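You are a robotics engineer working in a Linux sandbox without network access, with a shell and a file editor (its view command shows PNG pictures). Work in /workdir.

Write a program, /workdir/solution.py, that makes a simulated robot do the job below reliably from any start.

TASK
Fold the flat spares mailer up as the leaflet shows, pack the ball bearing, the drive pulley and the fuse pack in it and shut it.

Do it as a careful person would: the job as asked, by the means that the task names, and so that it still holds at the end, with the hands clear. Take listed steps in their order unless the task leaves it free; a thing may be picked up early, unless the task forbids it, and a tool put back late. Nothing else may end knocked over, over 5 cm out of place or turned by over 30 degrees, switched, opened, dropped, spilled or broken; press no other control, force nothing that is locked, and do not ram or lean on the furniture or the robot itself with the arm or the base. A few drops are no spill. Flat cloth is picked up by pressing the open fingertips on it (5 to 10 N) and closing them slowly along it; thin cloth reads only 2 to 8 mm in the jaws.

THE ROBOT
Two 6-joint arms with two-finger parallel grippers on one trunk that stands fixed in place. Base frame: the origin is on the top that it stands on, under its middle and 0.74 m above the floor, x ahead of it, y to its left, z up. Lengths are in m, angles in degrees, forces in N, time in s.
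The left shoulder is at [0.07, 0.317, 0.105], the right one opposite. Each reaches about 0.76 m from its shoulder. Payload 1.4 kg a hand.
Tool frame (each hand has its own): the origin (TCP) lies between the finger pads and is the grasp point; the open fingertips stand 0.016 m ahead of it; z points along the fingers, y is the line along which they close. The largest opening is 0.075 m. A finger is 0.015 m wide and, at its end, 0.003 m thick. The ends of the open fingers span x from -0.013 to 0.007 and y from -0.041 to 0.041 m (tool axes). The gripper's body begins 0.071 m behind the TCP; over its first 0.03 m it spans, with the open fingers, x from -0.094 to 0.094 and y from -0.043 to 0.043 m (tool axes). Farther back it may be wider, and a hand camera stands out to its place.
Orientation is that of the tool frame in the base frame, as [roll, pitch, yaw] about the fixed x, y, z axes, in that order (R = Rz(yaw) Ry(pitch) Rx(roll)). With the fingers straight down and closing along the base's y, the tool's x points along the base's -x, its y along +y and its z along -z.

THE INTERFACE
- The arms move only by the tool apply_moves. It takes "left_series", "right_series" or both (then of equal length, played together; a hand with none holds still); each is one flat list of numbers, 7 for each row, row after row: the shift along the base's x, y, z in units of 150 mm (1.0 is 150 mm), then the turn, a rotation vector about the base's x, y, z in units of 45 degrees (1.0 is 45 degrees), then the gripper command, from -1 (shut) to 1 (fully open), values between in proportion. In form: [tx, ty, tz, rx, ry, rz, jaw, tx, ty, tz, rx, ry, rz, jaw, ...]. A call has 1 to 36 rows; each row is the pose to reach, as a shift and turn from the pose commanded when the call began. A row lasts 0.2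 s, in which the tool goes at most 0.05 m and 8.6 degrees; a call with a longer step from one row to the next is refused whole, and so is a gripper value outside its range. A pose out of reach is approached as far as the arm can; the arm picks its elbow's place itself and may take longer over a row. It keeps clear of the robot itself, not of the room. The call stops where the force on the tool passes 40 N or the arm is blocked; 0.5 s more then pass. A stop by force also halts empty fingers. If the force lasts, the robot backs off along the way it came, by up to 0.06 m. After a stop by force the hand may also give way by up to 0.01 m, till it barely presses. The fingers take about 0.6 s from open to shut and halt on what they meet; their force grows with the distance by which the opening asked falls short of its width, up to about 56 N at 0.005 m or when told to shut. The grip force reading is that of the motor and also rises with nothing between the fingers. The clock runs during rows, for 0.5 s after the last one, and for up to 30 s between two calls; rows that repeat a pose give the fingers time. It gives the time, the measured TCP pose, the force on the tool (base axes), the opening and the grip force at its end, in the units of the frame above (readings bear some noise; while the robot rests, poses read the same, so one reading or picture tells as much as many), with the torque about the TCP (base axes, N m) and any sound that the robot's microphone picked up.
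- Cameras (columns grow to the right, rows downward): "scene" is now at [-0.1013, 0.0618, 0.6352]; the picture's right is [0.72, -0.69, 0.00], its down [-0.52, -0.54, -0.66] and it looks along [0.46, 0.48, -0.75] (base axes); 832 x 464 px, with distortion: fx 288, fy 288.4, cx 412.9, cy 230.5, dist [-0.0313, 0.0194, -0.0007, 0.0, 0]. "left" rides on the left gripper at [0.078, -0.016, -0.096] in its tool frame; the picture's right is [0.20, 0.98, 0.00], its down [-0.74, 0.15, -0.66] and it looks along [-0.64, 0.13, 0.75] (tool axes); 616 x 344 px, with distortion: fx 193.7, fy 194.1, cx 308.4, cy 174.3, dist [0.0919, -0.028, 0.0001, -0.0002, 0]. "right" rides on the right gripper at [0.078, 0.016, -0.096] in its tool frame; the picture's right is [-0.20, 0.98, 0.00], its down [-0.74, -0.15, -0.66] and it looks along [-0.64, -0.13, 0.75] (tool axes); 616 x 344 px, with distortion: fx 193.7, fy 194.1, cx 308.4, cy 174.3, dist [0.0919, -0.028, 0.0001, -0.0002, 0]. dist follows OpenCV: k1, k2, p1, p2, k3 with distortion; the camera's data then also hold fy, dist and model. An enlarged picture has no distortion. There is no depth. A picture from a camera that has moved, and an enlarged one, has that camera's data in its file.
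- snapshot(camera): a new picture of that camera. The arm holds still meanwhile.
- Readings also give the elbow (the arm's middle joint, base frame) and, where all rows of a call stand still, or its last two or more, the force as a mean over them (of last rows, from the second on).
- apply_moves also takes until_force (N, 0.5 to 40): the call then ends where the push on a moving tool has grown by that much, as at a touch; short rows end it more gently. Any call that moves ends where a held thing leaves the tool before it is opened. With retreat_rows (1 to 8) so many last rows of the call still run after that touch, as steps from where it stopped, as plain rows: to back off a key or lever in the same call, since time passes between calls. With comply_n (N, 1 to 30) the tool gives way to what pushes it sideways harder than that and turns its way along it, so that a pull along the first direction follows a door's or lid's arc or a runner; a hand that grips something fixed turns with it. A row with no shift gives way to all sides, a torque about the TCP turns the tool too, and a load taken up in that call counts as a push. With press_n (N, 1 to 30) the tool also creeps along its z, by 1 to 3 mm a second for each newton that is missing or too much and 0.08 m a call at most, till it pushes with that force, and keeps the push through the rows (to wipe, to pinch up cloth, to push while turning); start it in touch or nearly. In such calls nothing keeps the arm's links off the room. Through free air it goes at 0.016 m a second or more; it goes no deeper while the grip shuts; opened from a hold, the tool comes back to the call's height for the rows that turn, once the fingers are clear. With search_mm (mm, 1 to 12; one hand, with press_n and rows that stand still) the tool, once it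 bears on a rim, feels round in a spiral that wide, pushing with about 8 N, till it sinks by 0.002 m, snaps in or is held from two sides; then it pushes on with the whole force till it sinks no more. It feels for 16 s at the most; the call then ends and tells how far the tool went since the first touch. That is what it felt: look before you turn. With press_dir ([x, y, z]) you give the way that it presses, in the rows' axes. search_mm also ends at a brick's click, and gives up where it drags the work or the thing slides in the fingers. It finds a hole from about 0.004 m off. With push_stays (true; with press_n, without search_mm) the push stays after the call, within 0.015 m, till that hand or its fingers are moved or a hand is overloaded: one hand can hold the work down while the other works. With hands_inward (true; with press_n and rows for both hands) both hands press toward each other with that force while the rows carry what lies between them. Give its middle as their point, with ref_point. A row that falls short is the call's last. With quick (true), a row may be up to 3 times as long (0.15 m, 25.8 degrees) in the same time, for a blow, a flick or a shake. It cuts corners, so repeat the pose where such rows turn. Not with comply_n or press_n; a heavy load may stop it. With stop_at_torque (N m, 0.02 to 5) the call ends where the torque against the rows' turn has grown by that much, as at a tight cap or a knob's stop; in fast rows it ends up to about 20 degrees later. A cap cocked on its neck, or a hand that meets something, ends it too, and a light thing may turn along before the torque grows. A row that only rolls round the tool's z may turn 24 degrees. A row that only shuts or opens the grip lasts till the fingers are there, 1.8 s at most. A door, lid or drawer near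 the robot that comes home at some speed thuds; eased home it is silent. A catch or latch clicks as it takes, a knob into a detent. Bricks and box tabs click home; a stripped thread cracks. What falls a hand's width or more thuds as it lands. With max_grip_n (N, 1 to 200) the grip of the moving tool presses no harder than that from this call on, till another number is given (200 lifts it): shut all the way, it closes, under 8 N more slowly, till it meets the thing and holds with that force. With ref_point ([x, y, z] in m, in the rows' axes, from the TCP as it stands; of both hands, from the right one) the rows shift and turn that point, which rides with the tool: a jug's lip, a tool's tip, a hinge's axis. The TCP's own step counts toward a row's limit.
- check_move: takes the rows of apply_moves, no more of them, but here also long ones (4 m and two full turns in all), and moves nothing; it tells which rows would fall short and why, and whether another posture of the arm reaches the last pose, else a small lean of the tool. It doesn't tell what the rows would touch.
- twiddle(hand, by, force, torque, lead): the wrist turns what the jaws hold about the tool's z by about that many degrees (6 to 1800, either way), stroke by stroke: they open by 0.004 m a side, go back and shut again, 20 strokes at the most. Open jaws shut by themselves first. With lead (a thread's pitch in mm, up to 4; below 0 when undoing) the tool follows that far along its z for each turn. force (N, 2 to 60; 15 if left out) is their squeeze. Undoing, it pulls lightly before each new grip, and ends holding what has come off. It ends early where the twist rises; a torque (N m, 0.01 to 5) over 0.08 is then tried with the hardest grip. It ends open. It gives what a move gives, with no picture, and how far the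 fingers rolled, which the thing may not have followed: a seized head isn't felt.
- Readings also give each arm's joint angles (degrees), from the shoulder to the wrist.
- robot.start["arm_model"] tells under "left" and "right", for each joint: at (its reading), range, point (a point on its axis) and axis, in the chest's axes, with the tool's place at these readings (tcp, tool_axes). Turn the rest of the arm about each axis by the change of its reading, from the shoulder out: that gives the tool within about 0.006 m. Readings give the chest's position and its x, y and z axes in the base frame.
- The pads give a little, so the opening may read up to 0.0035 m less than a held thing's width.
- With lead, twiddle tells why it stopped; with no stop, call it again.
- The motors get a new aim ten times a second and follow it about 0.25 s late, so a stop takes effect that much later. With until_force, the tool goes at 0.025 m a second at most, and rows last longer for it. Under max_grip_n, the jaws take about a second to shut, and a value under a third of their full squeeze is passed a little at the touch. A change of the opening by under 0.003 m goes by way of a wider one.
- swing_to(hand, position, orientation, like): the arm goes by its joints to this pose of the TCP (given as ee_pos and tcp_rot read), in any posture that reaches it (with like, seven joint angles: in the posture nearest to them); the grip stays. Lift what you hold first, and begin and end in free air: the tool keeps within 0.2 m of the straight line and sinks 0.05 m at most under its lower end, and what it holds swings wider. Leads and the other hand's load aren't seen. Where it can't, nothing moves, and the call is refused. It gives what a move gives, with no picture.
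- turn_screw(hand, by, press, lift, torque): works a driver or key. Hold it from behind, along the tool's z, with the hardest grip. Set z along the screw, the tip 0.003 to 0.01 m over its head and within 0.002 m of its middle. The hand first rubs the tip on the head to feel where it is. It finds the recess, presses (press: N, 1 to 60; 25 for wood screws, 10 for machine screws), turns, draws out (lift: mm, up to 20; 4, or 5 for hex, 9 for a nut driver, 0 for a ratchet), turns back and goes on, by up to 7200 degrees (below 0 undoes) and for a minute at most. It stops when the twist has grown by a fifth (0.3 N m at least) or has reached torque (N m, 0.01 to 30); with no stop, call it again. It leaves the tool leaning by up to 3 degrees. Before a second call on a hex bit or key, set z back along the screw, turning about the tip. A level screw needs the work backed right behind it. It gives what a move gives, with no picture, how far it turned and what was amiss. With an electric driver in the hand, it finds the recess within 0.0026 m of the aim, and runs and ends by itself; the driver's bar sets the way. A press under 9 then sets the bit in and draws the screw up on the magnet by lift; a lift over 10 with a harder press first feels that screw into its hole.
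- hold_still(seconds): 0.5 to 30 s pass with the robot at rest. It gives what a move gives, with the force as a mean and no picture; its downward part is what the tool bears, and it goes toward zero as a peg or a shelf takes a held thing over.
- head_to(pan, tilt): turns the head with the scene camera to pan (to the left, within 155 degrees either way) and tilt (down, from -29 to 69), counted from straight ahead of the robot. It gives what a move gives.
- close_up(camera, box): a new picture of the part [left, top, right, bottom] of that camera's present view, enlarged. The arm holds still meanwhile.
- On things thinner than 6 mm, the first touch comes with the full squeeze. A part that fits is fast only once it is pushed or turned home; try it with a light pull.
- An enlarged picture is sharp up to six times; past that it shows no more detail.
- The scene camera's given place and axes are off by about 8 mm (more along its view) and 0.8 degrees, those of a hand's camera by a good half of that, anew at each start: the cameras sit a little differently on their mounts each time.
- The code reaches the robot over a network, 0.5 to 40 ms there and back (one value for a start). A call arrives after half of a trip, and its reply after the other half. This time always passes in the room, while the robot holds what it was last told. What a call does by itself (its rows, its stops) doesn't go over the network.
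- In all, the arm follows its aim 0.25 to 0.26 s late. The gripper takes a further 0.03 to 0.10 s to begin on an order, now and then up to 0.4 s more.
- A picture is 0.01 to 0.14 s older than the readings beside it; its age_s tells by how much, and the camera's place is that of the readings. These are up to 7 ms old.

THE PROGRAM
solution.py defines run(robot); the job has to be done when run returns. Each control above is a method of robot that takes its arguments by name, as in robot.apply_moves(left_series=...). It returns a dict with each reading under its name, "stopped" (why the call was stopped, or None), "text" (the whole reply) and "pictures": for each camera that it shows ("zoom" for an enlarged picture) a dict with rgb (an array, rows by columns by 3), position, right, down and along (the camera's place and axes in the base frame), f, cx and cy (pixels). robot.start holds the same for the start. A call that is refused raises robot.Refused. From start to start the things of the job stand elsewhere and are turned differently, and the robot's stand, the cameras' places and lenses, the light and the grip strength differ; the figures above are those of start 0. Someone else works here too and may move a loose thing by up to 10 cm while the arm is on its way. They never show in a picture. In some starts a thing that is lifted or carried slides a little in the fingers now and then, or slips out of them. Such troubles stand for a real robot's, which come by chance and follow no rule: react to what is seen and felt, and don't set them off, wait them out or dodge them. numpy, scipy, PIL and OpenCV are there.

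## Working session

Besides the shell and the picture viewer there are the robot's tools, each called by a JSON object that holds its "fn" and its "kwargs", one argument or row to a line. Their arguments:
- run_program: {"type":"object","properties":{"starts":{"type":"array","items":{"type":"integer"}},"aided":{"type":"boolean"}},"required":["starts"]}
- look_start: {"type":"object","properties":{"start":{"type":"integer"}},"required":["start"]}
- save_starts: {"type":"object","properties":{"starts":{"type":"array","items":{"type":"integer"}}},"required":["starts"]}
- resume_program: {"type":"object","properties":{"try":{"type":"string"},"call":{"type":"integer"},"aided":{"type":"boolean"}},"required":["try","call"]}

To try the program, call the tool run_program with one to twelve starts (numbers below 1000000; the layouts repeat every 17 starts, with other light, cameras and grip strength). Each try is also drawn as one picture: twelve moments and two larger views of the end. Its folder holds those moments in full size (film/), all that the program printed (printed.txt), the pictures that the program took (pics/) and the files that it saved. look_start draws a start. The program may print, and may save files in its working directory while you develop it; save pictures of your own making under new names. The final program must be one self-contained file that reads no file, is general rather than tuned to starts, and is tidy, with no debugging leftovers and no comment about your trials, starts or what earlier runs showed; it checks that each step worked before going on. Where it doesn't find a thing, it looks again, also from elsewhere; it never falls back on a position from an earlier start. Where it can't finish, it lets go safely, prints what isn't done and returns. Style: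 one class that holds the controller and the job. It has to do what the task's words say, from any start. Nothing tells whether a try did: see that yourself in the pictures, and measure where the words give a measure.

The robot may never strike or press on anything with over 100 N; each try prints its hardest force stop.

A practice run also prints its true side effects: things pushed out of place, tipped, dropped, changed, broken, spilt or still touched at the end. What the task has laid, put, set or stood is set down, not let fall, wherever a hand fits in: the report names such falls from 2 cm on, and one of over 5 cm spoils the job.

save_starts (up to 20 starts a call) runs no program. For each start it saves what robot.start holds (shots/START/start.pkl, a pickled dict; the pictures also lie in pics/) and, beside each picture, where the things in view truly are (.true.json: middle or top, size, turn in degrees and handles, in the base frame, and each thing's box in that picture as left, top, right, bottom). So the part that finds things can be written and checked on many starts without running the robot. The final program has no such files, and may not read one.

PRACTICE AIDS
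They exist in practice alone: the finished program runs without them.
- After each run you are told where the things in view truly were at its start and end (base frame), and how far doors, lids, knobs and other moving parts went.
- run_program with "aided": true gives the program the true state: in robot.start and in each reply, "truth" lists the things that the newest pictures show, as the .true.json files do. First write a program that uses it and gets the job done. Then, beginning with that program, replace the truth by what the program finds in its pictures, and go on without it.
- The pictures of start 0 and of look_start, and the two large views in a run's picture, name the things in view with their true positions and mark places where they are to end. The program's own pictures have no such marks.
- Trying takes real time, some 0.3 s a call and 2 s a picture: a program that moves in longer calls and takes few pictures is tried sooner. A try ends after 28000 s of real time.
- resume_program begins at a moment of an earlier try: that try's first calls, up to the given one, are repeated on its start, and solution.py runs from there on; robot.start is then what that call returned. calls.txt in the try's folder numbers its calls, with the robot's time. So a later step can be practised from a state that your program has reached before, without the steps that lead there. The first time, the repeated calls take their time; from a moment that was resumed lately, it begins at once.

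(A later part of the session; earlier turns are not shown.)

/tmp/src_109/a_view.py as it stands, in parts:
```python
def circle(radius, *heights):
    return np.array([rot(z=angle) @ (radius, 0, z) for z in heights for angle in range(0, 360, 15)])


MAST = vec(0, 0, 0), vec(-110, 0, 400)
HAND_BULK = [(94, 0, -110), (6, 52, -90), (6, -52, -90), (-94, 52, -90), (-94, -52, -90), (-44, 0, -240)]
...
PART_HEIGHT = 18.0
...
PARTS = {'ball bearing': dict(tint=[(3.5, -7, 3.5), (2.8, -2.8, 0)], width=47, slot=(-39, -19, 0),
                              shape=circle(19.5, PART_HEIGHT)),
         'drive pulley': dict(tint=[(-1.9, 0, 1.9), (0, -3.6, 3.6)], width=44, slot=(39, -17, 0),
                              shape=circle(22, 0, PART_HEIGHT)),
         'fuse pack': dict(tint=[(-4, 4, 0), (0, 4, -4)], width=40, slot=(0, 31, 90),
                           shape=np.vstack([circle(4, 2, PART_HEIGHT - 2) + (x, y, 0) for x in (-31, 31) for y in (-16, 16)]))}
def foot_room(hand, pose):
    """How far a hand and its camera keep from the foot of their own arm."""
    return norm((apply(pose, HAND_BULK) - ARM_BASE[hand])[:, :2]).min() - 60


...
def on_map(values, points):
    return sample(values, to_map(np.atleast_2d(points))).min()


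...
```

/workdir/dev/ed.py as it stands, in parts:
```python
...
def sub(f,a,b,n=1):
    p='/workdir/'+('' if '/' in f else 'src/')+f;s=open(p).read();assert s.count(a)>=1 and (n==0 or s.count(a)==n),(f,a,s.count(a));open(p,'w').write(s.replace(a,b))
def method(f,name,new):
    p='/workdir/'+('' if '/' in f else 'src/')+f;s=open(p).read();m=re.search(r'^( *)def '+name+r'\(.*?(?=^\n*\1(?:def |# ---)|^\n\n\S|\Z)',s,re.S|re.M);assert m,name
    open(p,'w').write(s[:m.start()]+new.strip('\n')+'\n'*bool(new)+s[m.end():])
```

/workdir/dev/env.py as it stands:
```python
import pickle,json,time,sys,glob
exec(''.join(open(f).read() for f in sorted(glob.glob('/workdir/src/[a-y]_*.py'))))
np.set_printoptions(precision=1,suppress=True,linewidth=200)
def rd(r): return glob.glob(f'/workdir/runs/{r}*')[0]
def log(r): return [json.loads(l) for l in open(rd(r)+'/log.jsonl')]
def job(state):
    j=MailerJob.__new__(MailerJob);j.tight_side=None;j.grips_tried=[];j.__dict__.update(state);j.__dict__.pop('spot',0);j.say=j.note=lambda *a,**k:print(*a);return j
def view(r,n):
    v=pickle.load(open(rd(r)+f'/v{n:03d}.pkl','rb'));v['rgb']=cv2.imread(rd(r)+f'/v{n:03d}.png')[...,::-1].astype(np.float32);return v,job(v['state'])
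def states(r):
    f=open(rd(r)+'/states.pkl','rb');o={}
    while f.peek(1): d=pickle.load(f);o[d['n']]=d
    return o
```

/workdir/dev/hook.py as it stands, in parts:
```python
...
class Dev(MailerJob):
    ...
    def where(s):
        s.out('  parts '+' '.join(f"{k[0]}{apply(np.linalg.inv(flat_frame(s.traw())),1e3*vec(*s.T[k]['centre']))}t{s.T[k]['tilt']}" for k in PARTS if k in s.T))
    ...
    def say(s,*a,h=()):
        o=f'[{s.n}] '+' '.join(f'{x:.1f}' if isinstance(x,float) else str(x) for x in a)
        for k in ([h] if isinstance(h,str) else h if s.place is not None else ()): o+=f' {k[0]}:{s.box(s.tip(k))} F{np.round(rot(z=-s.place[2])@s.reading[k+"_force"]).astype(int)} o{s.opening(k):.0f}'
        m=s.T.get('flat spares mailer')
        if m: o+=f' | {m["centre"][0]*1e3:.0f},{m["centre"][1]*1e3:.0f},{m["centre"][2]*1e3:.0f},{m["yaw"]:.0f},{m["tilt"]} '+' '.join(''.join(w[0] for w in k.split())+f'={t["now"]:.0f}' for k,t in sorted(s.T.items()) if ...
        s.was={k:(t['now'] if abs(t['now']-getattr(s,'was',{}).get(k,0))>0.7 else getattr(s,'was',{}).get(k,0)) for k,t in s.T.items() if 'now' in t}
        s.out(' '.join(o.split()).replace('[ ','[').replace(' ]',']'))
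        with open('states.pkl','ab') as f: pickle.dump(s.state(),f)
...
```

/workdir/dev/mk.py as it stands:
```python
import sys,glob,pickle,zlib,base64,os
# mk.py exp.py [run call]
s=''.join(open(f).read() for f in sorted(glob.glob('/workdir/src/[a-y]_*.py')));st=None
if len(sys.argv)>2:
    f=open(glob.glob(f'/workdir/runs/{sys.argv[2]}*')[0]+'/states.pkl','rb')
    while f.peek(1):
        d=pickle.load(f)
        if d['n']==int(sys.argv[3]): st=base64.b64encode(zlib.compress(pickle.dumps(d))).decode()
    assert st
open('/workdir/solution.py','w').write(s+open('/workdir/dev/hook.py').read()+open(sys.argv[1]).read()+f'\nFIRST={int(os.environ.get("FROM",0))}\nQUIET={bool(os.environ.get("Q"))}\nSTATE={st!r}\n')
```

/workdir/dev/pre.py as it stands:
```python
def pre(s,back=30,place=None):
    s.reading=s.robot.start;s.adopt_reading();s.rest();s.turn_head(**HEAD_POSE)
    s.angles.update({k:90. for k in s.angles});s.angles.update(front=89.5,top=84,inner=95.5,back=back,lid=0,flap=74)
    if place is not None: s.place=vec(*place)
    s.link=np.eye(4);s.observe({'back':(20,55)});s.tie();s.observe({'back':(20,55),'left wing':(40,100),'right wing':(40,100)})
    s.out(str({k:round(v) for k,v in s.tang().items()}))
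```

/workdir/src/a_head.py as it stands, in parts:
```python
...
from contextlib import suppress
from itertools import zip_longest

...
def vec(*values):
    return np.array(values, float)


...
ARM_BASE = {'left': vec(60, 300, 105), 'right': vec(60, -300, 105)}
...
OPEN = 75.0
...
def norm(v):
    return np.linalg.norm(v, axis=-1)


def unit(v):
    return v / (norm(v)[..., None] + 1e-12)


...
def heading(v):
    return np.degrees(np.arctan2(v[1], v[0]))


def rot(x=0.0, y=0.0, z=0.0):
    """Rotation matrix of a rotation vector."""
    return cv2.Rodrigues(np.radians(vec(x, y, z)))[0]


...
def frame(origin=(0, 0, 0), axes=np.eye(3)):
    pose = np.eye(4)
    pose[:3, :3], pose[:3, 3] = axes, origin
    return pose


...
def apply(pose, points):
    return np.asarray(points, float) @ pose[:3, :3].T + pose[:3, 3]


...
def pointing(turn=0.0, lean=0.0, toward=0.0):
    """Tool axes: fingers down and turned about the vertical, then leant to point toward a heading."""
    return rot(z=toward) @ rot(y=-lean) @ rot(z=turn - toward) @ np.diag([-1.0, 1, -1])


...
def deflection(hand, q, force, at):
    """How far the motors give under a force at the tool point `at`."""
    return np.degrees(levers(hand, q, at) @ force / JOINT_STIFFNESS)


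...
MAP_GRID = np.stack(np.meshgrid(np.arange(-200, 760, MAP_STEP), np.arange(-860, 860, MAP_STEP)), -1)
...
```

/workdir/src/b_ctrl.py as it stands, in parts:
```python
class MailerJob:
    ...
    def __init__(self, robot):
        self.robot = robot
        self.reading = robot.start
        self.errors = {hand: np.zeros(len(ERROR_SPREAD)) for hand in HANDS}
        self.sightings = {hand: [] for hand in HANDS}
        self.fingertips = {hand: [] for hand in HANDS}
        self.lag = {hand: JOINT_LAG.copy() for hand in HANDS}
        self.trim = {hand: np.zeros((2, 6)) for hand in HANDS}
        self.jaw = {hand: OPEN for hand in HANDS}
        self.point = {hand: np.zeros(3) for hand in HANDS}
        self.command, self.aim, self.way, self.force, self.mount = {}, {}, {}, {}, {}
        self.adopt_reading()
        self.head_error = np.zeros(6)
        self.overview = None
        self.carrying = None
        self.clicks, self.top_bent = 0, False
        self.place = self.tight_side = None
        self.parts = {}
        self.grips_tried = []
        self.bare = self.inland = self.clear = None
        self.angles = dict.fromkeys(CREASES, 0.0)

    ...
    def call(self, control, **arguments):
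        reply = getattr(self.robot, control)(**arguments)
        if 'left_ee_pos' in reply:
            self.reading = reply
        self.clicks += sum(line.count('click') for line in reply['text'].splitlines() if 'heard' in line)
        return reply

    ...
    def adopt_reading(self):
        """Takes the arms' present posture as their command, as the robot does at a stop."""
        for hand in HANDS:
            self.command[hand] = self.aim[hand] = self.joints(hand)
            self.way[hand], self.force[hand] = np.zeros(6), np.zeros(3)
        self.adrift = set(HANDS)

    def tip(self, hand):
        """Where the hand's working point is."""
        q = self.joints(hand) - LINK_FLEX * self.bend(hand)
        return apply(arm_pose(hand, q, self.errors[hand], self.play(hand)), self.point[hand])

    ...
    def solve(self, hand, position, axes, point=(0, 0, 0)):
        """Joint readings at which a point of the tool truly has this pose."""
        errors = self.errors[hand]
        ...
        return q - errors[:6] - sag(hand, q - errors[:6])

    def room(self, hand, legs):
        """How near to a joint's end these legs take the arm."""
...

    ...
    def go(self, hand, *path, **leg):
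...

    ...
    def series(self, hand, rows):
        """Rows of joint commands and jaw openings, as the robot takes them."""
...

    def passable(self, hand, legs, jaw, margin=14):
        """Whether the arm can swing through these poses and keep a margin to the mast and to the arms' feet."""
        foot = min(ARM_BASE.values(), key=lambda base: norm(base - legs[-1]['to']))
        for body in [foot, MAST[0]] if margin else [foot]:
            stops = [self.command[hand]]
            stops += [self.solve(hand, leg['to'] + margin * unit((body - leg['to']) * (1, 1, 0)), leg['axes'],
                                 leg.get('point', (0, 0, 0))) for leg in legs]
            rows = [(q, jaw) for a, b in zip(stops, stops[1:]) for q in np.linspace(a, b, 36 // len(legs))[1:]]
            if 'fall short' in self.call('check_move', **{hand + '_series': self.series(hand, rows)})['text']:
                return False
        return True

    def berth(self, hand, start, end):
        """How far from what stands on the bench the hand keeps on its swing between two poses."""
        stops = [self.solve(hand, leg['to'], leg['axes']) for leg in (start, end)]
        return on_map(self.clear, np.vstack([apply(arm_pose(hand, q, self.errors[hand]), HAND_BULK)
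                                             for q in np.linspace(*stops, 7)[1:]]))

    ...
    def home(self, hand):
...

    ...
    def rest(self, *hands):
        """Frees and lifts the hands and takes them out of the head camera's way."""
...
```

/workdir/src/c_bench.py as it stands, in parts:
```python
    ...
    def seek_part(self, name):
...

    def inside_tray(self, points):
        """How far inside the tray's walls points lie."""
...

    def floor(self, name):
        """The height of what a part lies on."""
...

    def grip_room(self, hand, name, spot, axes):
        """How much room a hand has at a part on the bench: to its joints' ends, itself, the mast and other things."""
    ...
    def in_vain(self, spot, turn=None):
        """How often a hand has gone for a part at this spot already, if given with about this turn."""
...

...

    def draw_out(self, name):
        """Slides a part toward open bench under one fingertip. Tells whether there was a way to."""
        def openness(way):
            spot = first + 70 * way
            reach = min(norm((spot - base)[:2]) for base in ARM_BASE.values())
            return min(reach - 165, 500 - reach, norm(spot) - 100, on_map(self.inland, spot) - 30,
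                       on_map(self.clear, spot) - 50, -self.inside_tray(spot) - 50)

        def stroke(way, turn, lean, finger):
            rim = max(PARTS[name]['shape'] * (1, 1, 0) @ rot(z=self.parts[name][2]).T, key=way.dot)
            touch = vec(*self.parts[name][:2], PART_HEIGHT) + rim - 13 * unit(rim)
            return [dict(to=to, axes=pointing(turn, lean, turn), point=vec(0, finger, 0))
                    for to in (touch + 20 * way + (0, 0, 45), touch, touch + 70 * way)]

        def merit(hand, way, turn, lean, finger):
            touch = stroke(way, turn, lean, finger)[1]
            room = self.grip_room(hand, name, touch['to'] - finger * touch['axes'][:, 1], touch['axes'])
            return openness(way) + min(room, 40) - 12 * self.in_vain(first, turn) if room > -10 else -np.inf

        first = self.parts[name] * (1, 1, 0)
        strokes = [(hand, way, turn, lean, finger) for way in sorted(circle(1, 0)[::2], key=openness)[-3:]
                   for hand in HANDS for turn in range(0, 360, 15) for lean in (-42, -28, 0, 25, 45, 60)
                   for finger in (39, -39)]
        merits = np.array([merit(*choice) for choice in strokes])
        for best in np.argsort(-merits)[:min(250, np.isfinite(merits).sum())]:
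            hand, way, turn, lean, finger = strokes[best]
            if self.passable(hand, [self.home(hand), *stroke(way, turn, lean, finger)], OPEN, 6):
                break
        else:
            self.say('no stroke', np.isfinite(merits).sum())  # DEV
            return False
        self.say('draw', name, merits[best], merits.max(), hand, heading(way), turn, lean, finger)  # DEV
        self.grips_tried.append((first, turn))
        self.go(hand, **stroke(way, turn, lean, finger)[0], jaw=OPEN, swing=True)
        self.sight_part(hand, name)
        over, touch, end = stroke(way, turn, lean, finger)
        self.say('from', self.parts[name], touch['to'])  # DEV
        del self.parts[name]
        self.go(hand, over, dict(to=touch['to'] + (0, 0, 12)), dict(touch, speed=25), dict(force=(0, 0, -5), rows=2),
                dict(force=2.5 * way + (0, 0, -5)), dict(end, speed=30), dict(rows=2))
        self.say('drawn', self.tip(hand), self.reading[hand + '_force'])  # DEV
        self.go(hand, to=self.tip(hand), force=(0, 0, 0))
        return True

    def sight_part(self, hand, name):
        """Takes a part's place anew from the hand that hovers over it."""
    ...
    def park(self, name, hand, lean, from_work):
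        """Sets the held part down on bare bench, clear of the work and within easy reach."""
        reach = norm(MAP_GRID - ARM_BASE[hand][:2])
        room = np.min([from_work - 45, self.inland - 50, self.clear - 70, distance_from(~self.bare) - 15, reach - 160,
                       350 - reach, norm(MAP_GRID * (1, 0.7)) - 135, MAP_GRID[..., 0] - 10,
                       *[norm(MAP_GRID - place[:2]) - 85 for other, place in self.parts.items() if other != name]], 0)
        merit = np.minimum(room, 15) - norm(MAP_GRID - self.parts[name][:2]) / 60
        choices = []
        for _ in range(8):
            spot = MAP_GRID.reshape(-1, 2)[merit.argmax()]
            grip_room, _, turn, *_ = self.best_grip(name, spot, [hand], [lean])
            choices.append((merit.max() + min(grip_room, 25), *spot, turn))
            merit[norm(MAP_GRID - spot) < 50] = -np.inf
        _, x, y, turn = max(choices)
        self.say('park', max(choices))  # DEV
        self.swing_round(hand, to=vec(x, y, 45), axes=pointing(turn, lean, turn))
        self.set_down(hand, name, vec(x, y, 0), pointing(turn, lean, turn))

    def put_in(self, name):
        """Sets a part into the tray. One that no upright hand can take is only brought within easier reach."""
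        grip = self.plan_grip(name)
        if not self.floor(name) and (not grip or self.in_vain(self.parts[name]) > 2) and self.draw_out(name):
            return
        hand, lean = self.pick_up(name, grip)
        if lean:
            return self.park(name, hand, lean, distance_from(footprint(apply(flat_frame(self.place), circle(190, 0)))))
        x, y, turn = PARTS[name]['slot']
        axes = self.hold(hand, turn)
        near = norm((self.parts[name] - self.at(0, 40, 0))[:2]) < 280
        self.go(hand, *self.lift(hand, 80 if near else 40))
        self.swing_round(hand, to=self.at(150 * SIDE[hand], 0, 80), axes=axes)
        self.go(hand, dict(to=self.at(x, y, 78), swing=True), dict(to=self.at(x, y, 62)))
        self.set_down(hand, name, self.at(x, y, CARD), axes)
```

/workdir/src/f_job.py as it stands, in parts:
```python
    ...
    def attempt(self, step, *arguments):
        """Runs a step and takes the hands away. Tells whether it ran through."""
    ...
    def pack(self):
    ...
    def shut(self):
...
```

View /workdir/runs/109_start1117/film.png

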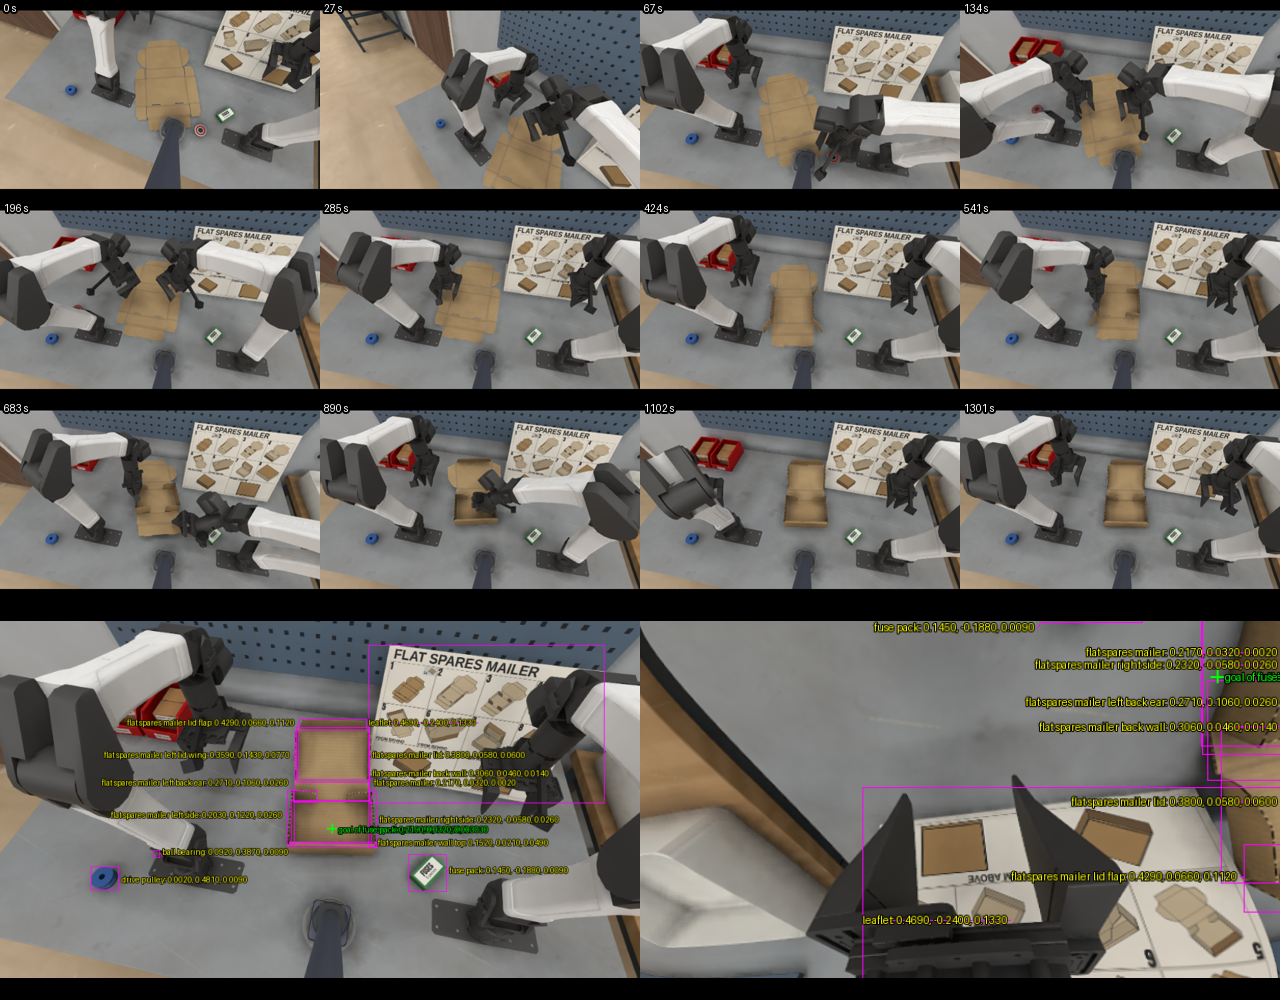

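```bash
cd /workdir; cat > /tmp/t7.py <<'E'
exec(open('/workdir/dev/env.py').read())
j=job(states('110_start1117')[144]);print(j.parts,j.errors['left'],j.link if hasattr(j,'link') else None, j.place)
p=apply(j.link,vec(92,387,0));print(p)
j.angles['front']=89
first=p*(1,1,0)
for way in circle(1,0)[::2]:
    spot=first+70*way;reach=min(norm((spot-b)[:2]) for b in ARM_BASE.values())
    print(round(heading(way)),np.round([reach-165,on_map(j.inland,spot)-30,on_map(j.clear,spot)-50,-j.inside_tray(spot)-50]))
E
python3 /tmp/t7.py; cat dev/y.py | head -60; cat runs/107*/printed.txt | head -40
```

```text
{'ball bearing': array([ 232., -400., -100.]), 'drive pulley': array([  7.6, 485.6, 127.5]), 'fuse pack': array([ 140.8, -186.6,  -38.8])} [-0.9 -0.2 -1.1  1.7  0.3 -3.4 -2.5 11.5 -7.  -0.4 -0.8 -0.2  4.9 -4.   2.8  0.4  0.4  0.4] [[ 1.   0.   0.  -7.5]
 [-0.   1.   0.   9. ]
 [ 0.   0.   1.   0. ]
 [ 0.   0.   0.   1. ]] [241.3 119.4 -90.2]
[ 90.8 394.5   0. ]
0 [-27. 274. 185. 134.]
30 [ -7. 266. 186. 169.]
60 [  3. 238. 209. 194.]
90 [  2. 206. 236. 204.]
120 [-10. 170. 245. 194.]
150 [-32. 146. 276. 168.]
180 [-63. 134. 308. 133.]
-150 [-98. 146. 320.  99.]
-120 [-131.  170.  301.   73.]
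-90 [-126.  206.  270.   64.]
-60 [-91. 238. 240.  73.]
-30 [-56. 266. 200.  99.]
exec(open('/workdir/dev/env.py').read())
j=job(states('056')[318]);j.errors={h:np.zeros(18) for h in HANDS};j.angles=dict.fromkeys(CREASES,0.)
j.angles.update({'left side':78,'right side':78})
def mg(h,legs):
    q=min((j.solve(h,l['to'],l['axes'],l.get('point',(0,0,0))) for l in legs),key=joint_margin);m=np.minimum(q-JOINT_MIN,JOINT_MAX-q);return f'{m.min():.0f}j{m.argmin()+1}'
for pl in((280,30,-90),(280,-30,-90),(300,50,-85)):
  j.place=vec(*pl)
  for end in(1,-1):
    print(pl,end,[(sl,mg('left',[j.grip_pose('left '+('back' if end>0 else 'front')+' ear',a,vec(-123,end*100,1.6)-o*unit(vec(1,-end*sl,0)),(1,-end*sl,0),(0,-end,0)) for a,o in((12,35),(12,0),(90,0),(158,0),(95,38))])) for sl in(-.2,0,.1,.2,.3,.45)])
j.place=vec(280,30,-90)
for lean in(45,52):
  for tw in(75,90,105,120):
    o=[]
    for x,z in((108,40),(108,6),(64,5)):
        q=j.solve('right',j.at(x,-144,z),j.hold('right',tw+75,lean,tw),(0,39,0));o.append(q.round().astype(int).tolist())
    print(lean,tw,*o)
far [126.1 311.7  18. ]
left 96 34 [(15, 150, 30, 0, -9), (15, 150, 330, -39, 15), (15, 180, 30, 0, -21), (15, 210, 30, 39, 2), (30, 150, 30, -39, -19), (30, 150, 30, 0, 16), (30, 150, 330, -39, 26), (30, 180, 0, 39, -12), (30, 180, 0, -39, 4), (30, 180, 30, 0, 2), (30, 180, 60, 0, 17), (30, 180, 330, 0, 18), (30, 210, 30, 39, 12), (30, 210, 30, 0, -17), (30, 210, 60, 0, 23), (30, 210, 330, 0, 20), (45, 150, 0, -39, 5), (45, 150, 30, 0, 43), (45, 150, 60, 0, 27), (45, 150, 270, 0, 24), (45, 150, 330, -39, 43), (45, 150, 330, 0, 16), (45, 180, 0, 39, 22), (45, 180, 0, -39, 33), (45, 180, 0, 0, 18), (45, 180, 30, -39, 13), (45, 180, 60, 0, 41), (45, 180, 300, 0, 36), (45, 180, 330, 39, 17), (45, 210, 0, 39, 10), (45, 210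, 30, 39, 37), (45, 210, 30, 0, 18), (45, 210, 90, 0, 33), (45, 210, 330, 0, 43)]
right 30 2 [(60, 90, 0, 0, 12), (75, 90, 0, -39, 19)]
near [ 95.8 267.   18. ]
left 80 6 [(30, 150, 0, 0, 6), (30, 180, 0, 39, 13), (30, 210, 0, 39, -22), (45, 150, 0, -39, -1), (45, 180, 0, 39, 26), (45, 210, 30, 39, 21)]
right 71 4 [(45, 90, 0, 0, 7), (60, 90, 0, 0, 30), (60, 115, 30, 0, 38), (60, 115, 180, 0, 31)]
```

```bash
cd /workdir; cat > dev/x3.py <<'E'
ONCE=False
def main(s):
    import collections
    s.reading=s.robot.start;s.adopt_reading();s.rest()
    hand='left';first=vec(90.8,394.5,18);R=[]
    def chk(legs,jaw):
        stops=[s.command[hand]]+[s.solve(hand,l['to'],l['axes'],l.get('point',(0,0,0))) for l in legs]
        rows=[(q,jaw) for a,b in zip(stops,stops[1:]) for q in np.linspace(a,b,18//len(legs))[1:]]
        return s.robot.check_move(left_series=s.series(hand,rows))['text']
    why=collections.Counter();ex={}
    way=rot(z=70)@(1,0,0);touch=first+7*way
    for lean in (-60,-42,-28,-15,0,25,45):
      for turn in range(0,360,15):
        for side in (0,-40,40):
          if not lean and side: continue
          for finger in (39,0,-39):
            ax=pointing(turn,lean,turn+side);legs=[dict(to=t,axes=ax,point=vec(0,finger,0)) for t in(touch+20*way+(0,0,45),touch)]
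            m=s.room(hand,legs)
            if m<-2: continue
            pose=frame(touch-finger*ax[:,1],ax)
            t=chk(legs,OPEN if finger else 0);ok='fall short' not in t
            k=re.sub(r'[\d.]+','#',t)[:150];why[k]+=1;ex[k]=t
            if ok: R.append((lean,turn,side,finger,round(m),round(foot_room(hand,pose)),round(apply(pose,HAND_BULK)[:,2].min())))
    for k,n in why.most_common(6): print(n,ex[k][:260])
    print(len(R),str(R).replace(' ',''))
E
Q=1 python3 dev/mk.py dev/x3.py 110_start1117 144
```

```text
(no output)
```

{"fn": "resume_program", "kwargs": {
  "try": "109_start1117",
  "call": 4,
  "aided": true
}}

```text
start 1117: the program ran to its end; ended at 35 s after 859 calls; force stops 0; side effects: none; picture: runs/114_start1117/film.png
truly, at the start (base frame, m): flat spares mailer middle [0.16, 0.082, 0.002], turned -65.0 degrees; ball bearing middle [0.043, -0.106, 0.009], turned -71.0 degrees; flat spares mailer inside top [0.162, 0.083, 0.003], turned -65.0 degrees; drive pulley middle [0.002, 0.481, 0.009], turned -38.0 degrees; fuse pack middle [0.145, -0.188, 0.009], turned -38.0 degrees; flat spares mailer lid flap middle [0.399, 0.196, 0.002], turned to 0.0 degrees (shut 90.0, open 0.0); leaflet middle [0.454, -0.246, 0.133], turned -88.0 degrees; flat spares mailer left lid wing middle [0.281, 0.256, 0.002], turned to 0.0 degrees (shut 90.0, open 0.0); flat spares mailer lid middle [0.324, 0.16, 0.002], turned to -0.0 degrees (shut 90.0, open 0.0); flat spares mailer left back ear middle [0.194, 0.226, 0.002], turned to 0.0 degrees (shut 90.0, open 0.0); flat spares mailer right lid wing middle [0.371, 0.066, 0.002], turned to 0.0 degrees (shut 90.0, open 0.0); flat spares mailer back wall middle [0.244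, 0.122, 0.002], turned to -0.0 degrees (shut 90.0, open 0.0); parts carton middle [0.487, 0.53, 0.032], turned -90.0 degrees; parts bin middle [0.475, 0.53, 0.038], turned -92.0 degrees; flat spares mailer right side middle [0.21, -0.022, 0.002], turned to 0.0 degrees (shut 90.0, open 0.0); flat spares mailer right back ear middle [0.293, 0.018, 0.002], turned to 0.0 degrees (shut 90.0, open 0.0)
truly, at the end (base frame, m): flat spares mailer middle [0.16, 0.082, 0.002], turned -65.0 degrees; ball bearing middle [0.043, -0.106, 0.009], turned -71.0 degrees; flat spares mailer inside top [0.162, 0.083, 0.003], turned -65.0 degrees; drive pulley middle [0.002, 0.481, 0.009], turned -38.0 degrees; fuse pack middle [0.145, -0.188, 0.009], turned -38.0 degrees; flat spares mailer left lid wing middle [0.281, 0.256, 0.002], turned to 0.0 degrees (shut 90.0, open 0.0); flat spares mailer left back ear middle [0.194, 0.226, 0.002], turned to 0.0 degrees (shut 90.0, open 0.0); flat spares mailer lid middle [0.324, 0.16, 0.002], turned to -0.0 degrees (shut 90.0, open 0.0); leaflet middle [0.454, -0.246, 0.133], turned -88.0 degrees; flat spares mailer back wall middle [0.244, 0.122, 0.002], turned to -0.0 degrees (shut 90.0, open 0.0); flat spares mailer lid flap middle [0.399, 0.196, 0.002], turned to 0.0 degrees (shut 90.0, open 0.0); flat spares mailer left side middle [0.11, 0.187, 0.002], turned to 0.0 degrees (shut 90.0, open 0.0); flat spares mailer right lid wing middle [0.371, 0.066, 0.002], turned to 0.0 degrees (shut 90.0, open 0.0); flat spares mailer left front ear middle [0.025, 0.146, 0.002], turned to -0.0 degrees (shut 90.0, open 0.0); flat spares mailer right back ear middle [0.293, 0.018, 0.002], turned to 0.0 degrees (shut 90.0, open 0.0); flat spares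 mailer right front ear middle [0.124, -0.063, 0.002], turned to -0.0 degrees (shut 90.0, open 0.0)
truly, parts that move: flat spares mailer lid flap turns from 90 (shut) to 0 (open) degrees: 0 at the start, 0 to 0 on the way, 0 at the end; flat spares mailer left lid wing turns from 90 (shut) to 0 (open) degrees: 0 at the start, 0 to 0 on the way, 0 at the end; flat spares mailer lid turns from 90 (shut) to 0 (open) degrees: -0 at the start, -0 to -0 on the way, -0 at the end; flat spares mailer left back ear turns from 90 (shut) to 0 (open) degrees: 0 at the start, 0 to 0 on the way, 0 at the end; flat spares mailer right lid wing turns from 90 (shut) to 0 (open) degrees: 0 at the start, 0 to 0 on the way, 0 at the end; flat spares mailer back wall turns from 90 (shut) to 0 (open) degrees: -0 at the start, -0 to -0 on the way, -0 at the end; flat spares mailer right side turns from 90 (shut) to 0 (open) degrees: 0 at the start, 0 to 0 on the way, 0 at the end; flat spares mailer right back ear turns from 90 (shut) to 0 (open) degrees: 0 at the start, 0 to 0 on the way, 0 at the end
121 left hand would fall short: row 6, 7, 8, 9, 10, 11, 12, 13, 14, 15, 16 (row 6: the arm would meet the robot's body; short by 0.019 m and 14.0 degrees; no clear posture reaches the last pose from here)
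98 left hand would fall short: row 8, 9, 10, 11, 12, 13, 14, 15, 16 (row 8: the arm would meet the robot's body; short by 0.021 m and 15.0 degrees; no clear posture reaches the last pose from here)
98 left hand would fall short: row 7, 8, 9, 10, 11, 12, 13, 14, 15, 16 (row 7: the arm would meet the robot's body; short by 0.018 m and 11.0 degrees; no clear posture reaches the last pose from here)
93 left hand would fall short: row 12, 13, 14, 15, 16 (row 12: the arm would meet the robot's body; short by 0.007 m and 0.0 degrees; no clear posture reaches the last pose from here)
91 left hand would fall short: row 13, 14, 15, 16 (row 13: the arm would meet the robot's body; short by 0.005 m and 0.0 degrees; no clear posture reaches the last pose from here)
72 left hand would fall short: row 11, 12, 13, 14, 15, 16 (row 11: the arm would meet the robot's body; short by 0.007 m and 0.0 degrees; no clear posture reaches the last pose from here)
10 [(-60,45,-40,0,-2,48,-28),(-42,30,0,0,3,49,22),(-42,30,40,0,0,82,14),(-42,45,0,0,1,50,22),(-42,45,40,0,0,69,14),(-42,60,40,0,1,54,14),(-28,30,40,0,6,54,48),(-28,45,0,0,7,20,53),(-28,45,40,0,6,39,48),(-15,30,40,0,11,31,78)]
```

```bash
cd /workdir
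python3 - <<'E'
exec(open('/workdir/dev/ed.py').read())
method('c_bench.py','draw_out','''
    def draw_out(self, name):
        """Slides a part toward open bench under a fingertip. Tells whether there was a way to."""
        def openness(way):
            spot = first + 70 * way
            reach = min(norm((spot - base)[:2]) for base in ARM_BASE.values())
            return min(reach - 165, 500 - reach, norm(spot) - 100, on_map(self.inland, spot) - 30,
                       on_map(self.clear, spot) - 50, -self.inside_tray(spot) - 50)

        def stroke(way, turn, lean, skew, finger, inset=13):
            rim = max(PARTS[name]['shape'] * (1, 1, 0) @ rot(z=self.parts[name][2]).T, key=way.dot)
            touch = vec(*self.parts[name][:2], PART_HEIGHT) + rim - inset * unit(rim)
            return [dict(to=to, axes=pointing(turn, lean, turn + skew), point=vec(0, finger, 0), jaw=OPEN * bool(finger))
                    for to in (touch + 20 * way + (0, 0, 45), touch, touch + 70 * way)]

        def merit(hand, way, turn, lean, skew, finger):
            touch = stroke(way, turn, lean, skew, finger)[1]
            if self.room(hand, [touch]) < -3:
                return -np.inf
            room = self.grip_room(hand, name, touch['to'] - finger * touch['axes'][:, 1], touch['axes'])
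            return openness(way) + min(room, 40) - abs(skew) / 8 - 12 * self.in_vain(first, turn) if room > -10 else -np.inf

        def shortlist(finger):
            choices = [(hand, way, turn, lean, skew, finger) for way in sorted(circle(1, 0)[::2], key=openness)[-3:]
                       for hand in HANDS for turn in range(0, 360, 15) for lean in (-42, -28, -15, 0, 25, 45, 60)
                       for skew in ((0, -40, 40) if lean else [0])]
            merits = np.array([merit(*choice) for choice in choices])
            return [choices[best] for best in np.argsort(-merits)[:min(130, np.isfinite(merits).sum())]]

        first = self.parts[name] * (1, 1, 0)
        choices = [choice for peers in zip_longest(*map(shortlist, (39, -39, 0))) for choice in peers if choice]
        for (inset, margin), (hand, way, turn, *posture) in product(((13, 6), (7, 2)), choices):
            legs = stroke(way, turn, *posture, inset)
            if self.passable(hand, [self.home(hand), *legs], legs[0]['jaw'], margin):
                break
        else:
            self.say('no stroke', len(choices))  # DEV
            return False
        self.say('draw', name, len(choices), hand, heading(way), turn, *posture, inset)  # DEV
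        self.grips_tried.append((first, turn))
        self.go(hand, dict(jaw=legs[0]['jaw']), dict(legs[0], swing=True))
        self.sight_part(hand, name)
        over, touch, end = stroke(way, turn, *posture, inset)
        self.say('from', self.parts[name], touch['to'])  # DEV
        del self.parts[name]
        self.go(hand, over, dict(to=touch['to'] + (0, 0, 12)), dict(touch, speed=25), dict(force=(0, 0, -5), rows=2),
                dict(force=2.5 * way + (0, 0, -5)), dict(end, speed=30), dict(rows=2))
        self.say('drawn', self.tip(hand), self.reading[hand + '_force'])  # DEV
        self.go(hand, to=self.tip(hand), force=(0, 0, 0))
        return True
''')
sub('a_head.py','import zip_longest','import product, zip_longest')
E
cp dev/pre.py dev/x4.py; cat >> dev/x4.py <<'E'
ONCE=False
def main(s):
    pre(s,place=(212,38,-82));s.PANEL='lid'
    s.parts['ball bearing']=vec(90.8,394.5,0)
    s.pack();s.where();s.shut();print('done')
E
Q=1 python3 dev/mk.py dev/x4.py 110_start1117 144
cat > /tmp/t8.py <<'E'
exec(open('/workdir/dev/env.py').read())
j=job(states('110_start1117')[144]);j.angles['front']=89;j.place=vec(212,38,-82);j.parts['ball bearing']=vec(90.8,394.5,0)
n=[0]
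def p(h,legs,jaw,m): n[0]+=1;return False
j.passable=p;t=time.time();j.draw_out('ball bearing');print(time.time()-t,n)
E
python3 /tmp/t8.py
```

```text
no stroke 390
13.442013025283813 [780]
```

{"fn": "resume_program", "kwargs": {
  "try": "109_start1117",
  "call": 561,
  "aided": true
}}

```text
start 1117: the program ran to its end; ended at 1646 s after 4589 calls; force stops 0; side effects: none; picture: runs/115_start1117/film.png
truly, at the start (base frame, m): flat spares mailer middle [0.16, 0.082, 0.002], turned -65.0 degrees; ball bearing middle [0.043, -0.106, 0.009], turned -71.0 degrees; flat spares mailer inside top [0.162, 0.083, 0.003], turned -65.0 degrees; drive pulley middle [0.002, 0.481, 0.009], turned -38.0 degrees; fuse pack middle [0.145, -0.188, 0.009], turned -38.0 degrees; flat spares mailer lid flap middle [0.399, 0.196, 0.002], turned to 0.0 degrees (shut 90.0, open 0.0); leaflet middle [0.454, -0.246, 0.133], turned -88.0 degrees; flat spares mailer left lid wing middle [0.281, 0.256, 0.002], turned to 0.0 degrees (shut 90.0, open 0.0); flat spares mailer lid middle [0.324, 0.16, 0.002], turned to -0.0 degrees (shut 90.0, open 0.0); flat spares mailer left back ear middle [0.194, 0.226, 0.002], turned to 0.0 degrees (shut 90.0, open 0.0); flat spares mailer right lid wing middle [0.371, 0.066, 0.002], turned to 0.0 degrees (shut 90.0, open 0.0); flat spares mailer back wall middle [0.244, 0.122, 0.002], turned to -0.0 degrees (shut 90.0, open 0.0); parts carton middle [0.487, 0.53, 0.032], turned -90.0 degrees; parts bin middle [0.475, 0.53, 0.038], turned -92.0 degrees; flat spares mailer right side middle [0.21, -0.022, 0.002], turned to 0.0 degrees (shut 90.0, open 0.0); flat spares mailer right back ear middle [0.293, 0.018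, 0.002], turned to 0.0 degrees (shut 90.0, open 0.0)
truly, at the end (base frame, m): flat spares mailer middle [0.217, 0.032, 0.002], turned -81.0 degrees; ball bearing middle [0.092, 0.387, 0.009], turned 87.0 degrees; flat spares mailer inside top [0.219, 0.032, 0.003], turned -81.0 degrees; drive pulley middle [0.002, 0.481, 0.009], turned -38.0 degrees; fuse pack middle [0.145, -0.188, 0.009], turned -38.0 degrees; flat spares mailer left lid wing middle [0.359, 0.143, 0.077], turned to 90.2 degrees (shut 90.0, open 0.0); flat spares mailer left side middle [0.203, 0.122, 0.026], turned to 89.3 degrees (shut 90.0, open 0.0); flat spares mailer left back ear middle [0.271, 0.106, 0.026], turned to 92.3 degrees (shut 90.0, open 0.0); leaflet middle [0.469, -0.24, 0.133], turned -91.0 degrees; flat spares mailer left front ear middle [0.142, 0.083, 0.026], turned to 89.6 degrees (shut 90.0, open 0.0); flat spares mailer right side middle [0.232, -0.058, 0.026], turned to 90.6 degrees (shut 90.0, open 0.0); flat spares mailer back wall middle [0.306, 0.046, 0.014], turned to 32.2 degrees (shut 90.0, open 0.0); flat spares mailer lid middle [0.38, 0.058, 0.06], turned to -1.3 degrees (shut 90.0, open 0.0); flat spares mailer lid flap middle [0.429, 0.066, 0.112], turned to 73.9 degrees (shut 90.0, open 0.0); flat spares mailer wall top middle [0.152, 0.021, 0.049], turned to 91.3 degrees (shut 90.0, open 0.0); flat spares mailer inner wall middle [0.156, 0.022, 0.026], turned to 87.8 degrees (shut 90.0, open 0.0)
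truly, parts that move: flat spares mailer lid flap turns from 90 (shut) to 0 (open) degrees: 0 at the start, -1.6 to 126 on the way, 73.9 at the end; flat spares mailer left lid wing turns from 90 (shut) to 0 (open) degrees: 0 at the start, 0 to 151.9 on the way, 90.2 at the end; flat spares mailer lid turns from 90 (shut) to 0 (open) degrees: -0 at the start, -1.4 to 12 on the way, -1.3 at the end; flat spares mailer left back ear turns from 90 (shut) to 0 (open) degrees: 0 at the start, -59.6 to 156.8 on the way, 92.3 at the end; flat spares mailer right lid wing turns from 90 (shut) to 0 (open) degrees: 0 at the start, 0 to 150.9 on the way, 89.7 at the end; flat spares mailer back wall turns from 90 (shut) to 0 (open) degrees: -0 at the start, -0.8 to 84.6 on the way, 32.2 at the end; flat spares mailer right side turns from 90 (shut) to 0 (open) degrees: 0 at the start, 0 to 157.7 on the way, 90.6 at the end; flat spares mailer right back ear turns from 90 (shut) to 0 (open) degrees: 0 at the start, -68 to 156.2 on the way, 92 at the end
A step was cut short: a hand fell short of its path
A step was cut short: a hand fell short of its path
A step was cut short: a hand fell short of its path
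A step was cut short: a hand fell short of its path
A step was cut short: a hand fell short of its path
A step was cut short: a hand fell short of its path
A step was cut short: the ball bearing is out of reach
A step was cut short: the ball bearing is out of reach
A step was cut short: the ball bearing is out of reach
FAILED 4733 the ball bearing would not go into the mailer
```

```bash
cd /workdir; grep -v "^obs\|  (" runs/115_start1117/say.txt | cut -c1-220 | head -60
```

```text
{'front': 0, 'top': 91, 'inner': 88, 'back': 32, 'lid': -1, 'flap': 74, 'left side': 89, 'right side': 91, 'left wing': 90, 'right wing': 0, 'left front ear': 90, 'right front ear': 90, 'left back ear': 92, 'right back e
[224] pick ball bearing [90.8 394.5 0.] -inf left 0 0 75.0 | 217,32,2,-81,0 bw=32 iw=88 lbe=92 lfe=90 llw=90 ls=89 l=-1 lf=74 rbe=92 rfe=90 rs=91 wt=91
[510] draw ball bearing 390 left 60.0 45 -28 40 0 13 | 217,32,2,-81,0
[512] from [87.3 396.2 471.3] [89.9 402.1 18.] | 217,32,2,-81,0 fw=89 rlw=90
  >>513 left hand out of reach, approached as far as the arm can: row 3 (row 3: the arm would meet the robot's body; short by 0.008 m and 0.0 degrees)
[513] TROUBLE put_in a hand fell short of its path | 217,32,2,-81,0
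[583] pick ball bearing [84.9 389.1 0.] -inf left 0 0 75.0 | 217,32,2,-81,0
[585] draw ball bearing 390 left 90.0 105 0 0 39 13 | 217,32,2,-81,0
[588] from [87. 394.5 547.5] [87.9 400.9 18.] | 217,32,2,-81,0
  >>589 left hand out of reach, approached as far as the arm can: row 3 (row 3: the arm would meet the robot's body; short by 0.006 m and 0.0 degrees)
[589] TROUBLE put_in a hand fell short of its path | 217,32,2,-81,0
[660] pick ball bearing [84.9 389.3 -0.] -inf left 0 0 75.0 | 217,32,2,-81,0
[1213] draw ball bearing 390 left 60.0 30 -15 40 0 7 | 217,32,2,-81,0
[1215] from [87.3 396.2 -347.2] [94. 406.8 18.] | 217,32,2,-81,0
  >>1216 left hand out of reach, approached as far as the arm can: row 5 (row 5: the arm would meet the robot's body; short by 0.006 m and 0.0 degrees)
[1216] TROUBLE put_in a hand fell short of its path | 217,32,2,-81,0
[1287] pick ball bearing [85. 389.2 0.] -inf left 0 0 75.0 | 217,32,2,-81,0
[1289] draw ball bearing 390 left 60.0 150 -15 0 39 13 | 217,32,2,-81,0
[1291] from [87.4 393. -330.] [90.7 398.6 18.] | 217,32,2,-81,0
  >>1292 left hand out of reach, approached as far as the arm can: row 3 (row 3: the arm would meet the robot's body; short by 0.012 m and 1.0 degrees)
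[1292] TROUBLE put_in a hand fell short of its path | 217,32,2,-81,0
[1363] pick ball bearing [84.8 389.2 15.] -inf left 0 0 75.0 | 217,32,2,-81,0
[2132] draw ball bearing 390 left 60.0 30 -15 40 0 7 | 217,32,2,-81,0
[2134] from [87.4 396. 465.] [93.6 406.8 18.] | 217,32,2,-81,0
  >>2135 left hand out of reach, approached as far as the arm can: row 5 (row 5: the arm would meet the robot's body; short by 0.01 m and 0.0 degrees)
[2135] TROUBLE put_in a hand fell short of its path | 217,32,2,-81,0
[2207] pick ball bearing [84.9 389.1 225.] -inf left 0 0 75.0 | 217,32,2,-81,0
[2210] draw ball bearing 390 left 60.0 330 0 0 -39 13 | 217,32,2,-81,0
[2213] from [88.7 396.7 -409.4] [92.4 402.1 18.] | 217,32,2,-81,0
  >>2214 left hand out of reach, approached as far as the arm can: row 5 (row 5: the arm would meet the robot's body; short by 0.011 m and 0.0 degrees)
[2214] TROUBLE put_in a hand fell short of its path | 217,32,2,-81,0
[2285] pick ball bearing [84.8 389.2 -345.] -inf left 0 0 75.0 | 217,32,2,-81,0
[3065] no stroke 390 | 217,32,2,-81,0
[3065] TROUBLE put_in the ball bearing is out of reach | 217,32,2,-81,0
[3117] pick ball bearing [84.8 389.2 -345.] -inf left 0 0 75.0 | 217,32,2,-81,0
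[3897] no stroke 390 | 217,32,2,-81,0
[3897] TROUBLE put_in the ball bearing is out of reach | 217,32,2,-81,0
[3949] pick ball bearing [84.8 389.2 -345.] -inf left 0 0 75.0 | 217,32,2,-81,0
[4729] no stroke 390 | 217,32,2,-81,0
[4729] TROUBLE put_in the ball bearing is out of reach | 217,32,2,-81,0
[4733] FAILED the ball bearing would not go into the mailer l:[-258. 71.3 102.8] F[0 1 -1] o75 r:[342.8 -12.9 106.9] F[-1 -1 0] o75 | 217,32,2,-81,0
[4733] end t= 1645.5 | 217,32,2,-81,0
```

```bash
cd /workdir
python3 - <<'E'
exec(open('/workdir/dev/ed.py').read())
method('b_ctrl.py','passable','''
    def passable(self, hand, legs, jaw, margin=14):
        """Whether the arm can swing through these poses and keep a margin to the mast and to the arms' feet."""
        foot = min(ARM_BASE.values(), key=lambda base: norm(base - legs[-1]['to']))
        for body in [foot, MAST[0]] if margin else [foot]:
            stops = [self.command[hand]]
            for leg in legs:
                point = leg.get('point', np.zeros(3))
                q = self.solve(hand, leg['to'] + margin * unit((body - leg['to']) * (1, 1, 0)), leg['axes'], point)
                if 'force' in leg:
                    q = q + np.choose(q > stops[-1], self.lag[hand]) + deflection(hand, q, leg['force'], point)
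                stops.append(q)
            rows = [(q, jaw) for a, b in zip(stops, stops[1:]) for q in np.linspace(a, b, 36 // len(legs))[1:]]
            if 'fall short' in self.call('check_move', **{hand + '_series': self.series(hand, rows)})['text']:
                return False
        return True
''')
method('c_bench.py','draw_out','''
    def stroke(self, name, way, turn, lean, skew, finger, inset=13):
        """Legs that set a fingertip on a part, this far inside its rim, and draw it along a way."""
        rim = max(PARTS[name]['shape'] * (1, 1, 0) @ rot(z=self.parts[name][2]).T, key=way.dot)
        touch = vec(*self.parts[name][:2], PART_HEIGHT) + rim - inset * unit(rim)
        press = vec(0, 0, -min(5, 3 + inset / 4))
        return [dict(to=touch + shift, force=force, speed=30, axes=pointing(turn, lean, turn + skew),
                     point=vec(0, finger, 0), jaw=OPEN * bool(finger))
                for shift, force in ((12 * way + (0, 0, 45), 0 * press), (0, 0 * press), (0, press),
                                     (0, press + 2.5 * way), (70 * way, press + 2.5 * way))]

    def plan_stroke(self, name):
        """The hand and the stroke that draw a part toward open bench. None if there is no way."""
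        def openness(way):
            spot = first + 70 * way
            reach = min(norm((spot - base)[:2]) for base in ARM_BASE.values())
            return min(reach - 165, 500 - reach, norm(spot) - 100, on_map(self.inland, spot) - 30,
                       on_map(self.clear, spot) - 50, -self.inside_tray(spot) - 50)

        def merit(hand, way, turn, lean, skew, finger):
            touch = self.stroke(name, way, turn, lean, skew, finger)[1]
            if self.room(hand, [touch]) < -3:
                return -np.inf
            room = self.grip_room(hand, name, touch['to'] - finger * touch['axes'][:, 1], touch['axes'])
            return openness(way) + min(room, 40) - abs(skew) / 8 - 12 * self.in_vain(first, turn) if room > -10 else -np.inf

        def shortlist(finger):
            choices = [(hand, way, turn, lean, skew, finger) for way in sorted(circle(1, 0)[::2], key=openness)[-3:]
                       for hand in HANDS for turn in range(0, 360, 15) for lean in (-42, -28, -15, 0, 25, 45, 60)
                       for skew in ((0, -40, 40) if lean else [0])]
            merits = np.array([merit(*choice) for choice in choices])
            return [choices[best] for best in np.argsort(-merits)[:min(130, np.isfinite(merits).sum())]]

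        def passes(inset, hand, *choice):
            legs = self.stroke(name, *choice, inset)
            return self.passable(hand, [self.home(hand), *legs], legs[0]['jaw'], inset // 4)

        first = self.parts[name] * (1, 1, 0)
        if all(norm(first - spot) > 4 for spot in self.dead_spots):
            choices = (choice for peers in zip_longest(*map(shortlist, (39, -39, 0))) for choice in peers if choice)
            possible = list(islice((choice for choice in choices if passes(2, *choice)), 12))
            for inset, choice in product((13, 9, 5, 2), possible):
                if passes(inset, *choice):
                    self.say('draw', name, len(possible), *choice, inset)  # DEV
                    return *choice, inset
        self.say('no stroke')  # DEV
        self.dead_spots.append(first)
        return None

    def draw_out(self, name, hand, way, turn, *posture):
        """Slides a part toward open bench under a fingertip."""
        self.grips_tried.append((self.parts[name], turn))
        over = self.stroke(name, way, turn, *posture)[0]
        self.go(hand, dict(jaw=over['jaw']), dict(over, swing=True))
        self.sight_part(hand, name)
        legs = self.stroke(name, way, turn, *posture)
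        self.say('from', self.parts[name], legs[1]['to'])  # DEV
        self.go(hand, *legs[:3], dict(rows=1))
        del self.parts[name]
        self.go(hand, *legs[3:], dict(rows=2))
        self.say('drawn', self.tip(hand), self.reading[hand + '_force'])  # DEV
        self.go(hand, to=self.tip(hand), force=(0, 0, 0))
''')
sub('c_bench.py','''        if not self.floor(name) and (not grip or self.in_vain(self.parts[name]) > 2) and self.draw_out(name):
            return
''','''        if not self.floor(name) and (not grip or self.in_vain(self.parts[name]) > 2):
            stroke = self.plan_stroke(name)
            if stroke:
                return self.draw_out(name, *stroke)
''')
sub('c_bench.py','''np.minimum(room, 15) - norm(MAP_GRID''','''np.minimum(room, 15) + np.minimum(reach, 240) / 10 - norm(MAP_GRID''')
sub('a_head.py','import product, zip_longest','import islice, product, zip_longest')
sub('b_ctrl.py','        self.grips_tried = []','        self.grips_tried, self.dead_spots = [], []')
E
cp dev/pre.py dev/x4.py; cat >> dev/x4.py <<'E'
ONCE=False
def main(s):
    pre(s,place=(212,38,-82));s.PANEL='lid';s.dead_spots=[];n='ball bearing'
    s.parts[n]=vec(87.4,395.5,0)
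    for i in range(2):
        if n not in s.parts: s.seek_part(n)
        s.attempt(s.put_in,n);s.say(s.T[n]['centre'])
E
Q=1 python3 dev/mk.py dev/x4.py 110_start1117 144
sed -i "s/j.draw_out(/j.dead_spots=[];j.plan_stroke(/" /tmp/t8.py; python3 /tmp/t8.py; grep -n "def deflection" -A8 src/a_head.py
```

```text
no stroke
13.853577136993408 [390]
215:def deflection(hand, q, force, at):
216-    """How far the motors give under a force at the tool point `at`."""
217-    return np.degrees(levers(hand, q, at) @ force / JOINT_STIFFNESS)
218-
219-
220-def sag(hand, q):
221-    """How far the links bend, unseen by the motors, under the hand's weight."""
222-    return LINK_FLEX * deflection(hand, q, HAND_WEIGHT, HAND_CENTRE)
223-
```

```bash
cd /workdir; python3 - <<'E'
exec(open('/workdir/dev/ed.py').read())
method('b_ctrl.py','passable','''
    def passable(self, hand, legs, jaw, margin=14):
        """Whether the arm can swing through these poses and keep a margin to the mast and to the arms' feet.

        Legs that name a force are checked with the command's lead for that force and for friction.
        """
        foot = min(ARM_BASE.values(), key=lambda base: norm(base - legs[-1]['to']))
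        for body in [foot, MAST[0]] if margin else [foot]:
            stops, last, rising = [self.command[hand]], self.aim[hand], np.zeros(6, bool)
            for leg in legs:
                point = leg.get('point', np.zeros(3))
                q = self.solve(hand, leg['to'] + margin * unit((body - leg['to']) * (1, 1, 0)), leg['axes'], point)
                rising, last = np.where(abs(q - last) > 0.1, q > last, rising), q
                if 'force' in leg:
                    q = q + np.choose(rising, self.lag[hand]) + deflection(hand, q, leg['force'], point)
                stops.append(q)
            rows = [(q, jaw) for a, b in zip(stops, stops[1:]) for q in np.linspace(a, b, 36 // len(legs))[1:]]
            if 'fall short' in self.call('check_move', **{hand + '_series': self.series(hand, rows)})['text']:
                return False
        return True
''')
E
cat > /tmp/t9.py <<'E'
exec(open('/workdir/dev/env.py').read())
j=job(states('110_start1117')[144]);j.angles['front']=89;j.place=vec(212,38,-82);j.parts['ball bearing']=vec(90.8,394.5,0)
j.call=lambda *a,**k:{'text':'ok'}
legs=j.stroke('ball bearing',vec(0,1,0),45,-28,40,0,5);print(j.passable('left',[j.home('left'),*legs],0,1))
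E
python3 /tmp/t9.py; Q=1 python3 dev/mk.py dev/x4.py 110_start1117 144
```

```text
True
```

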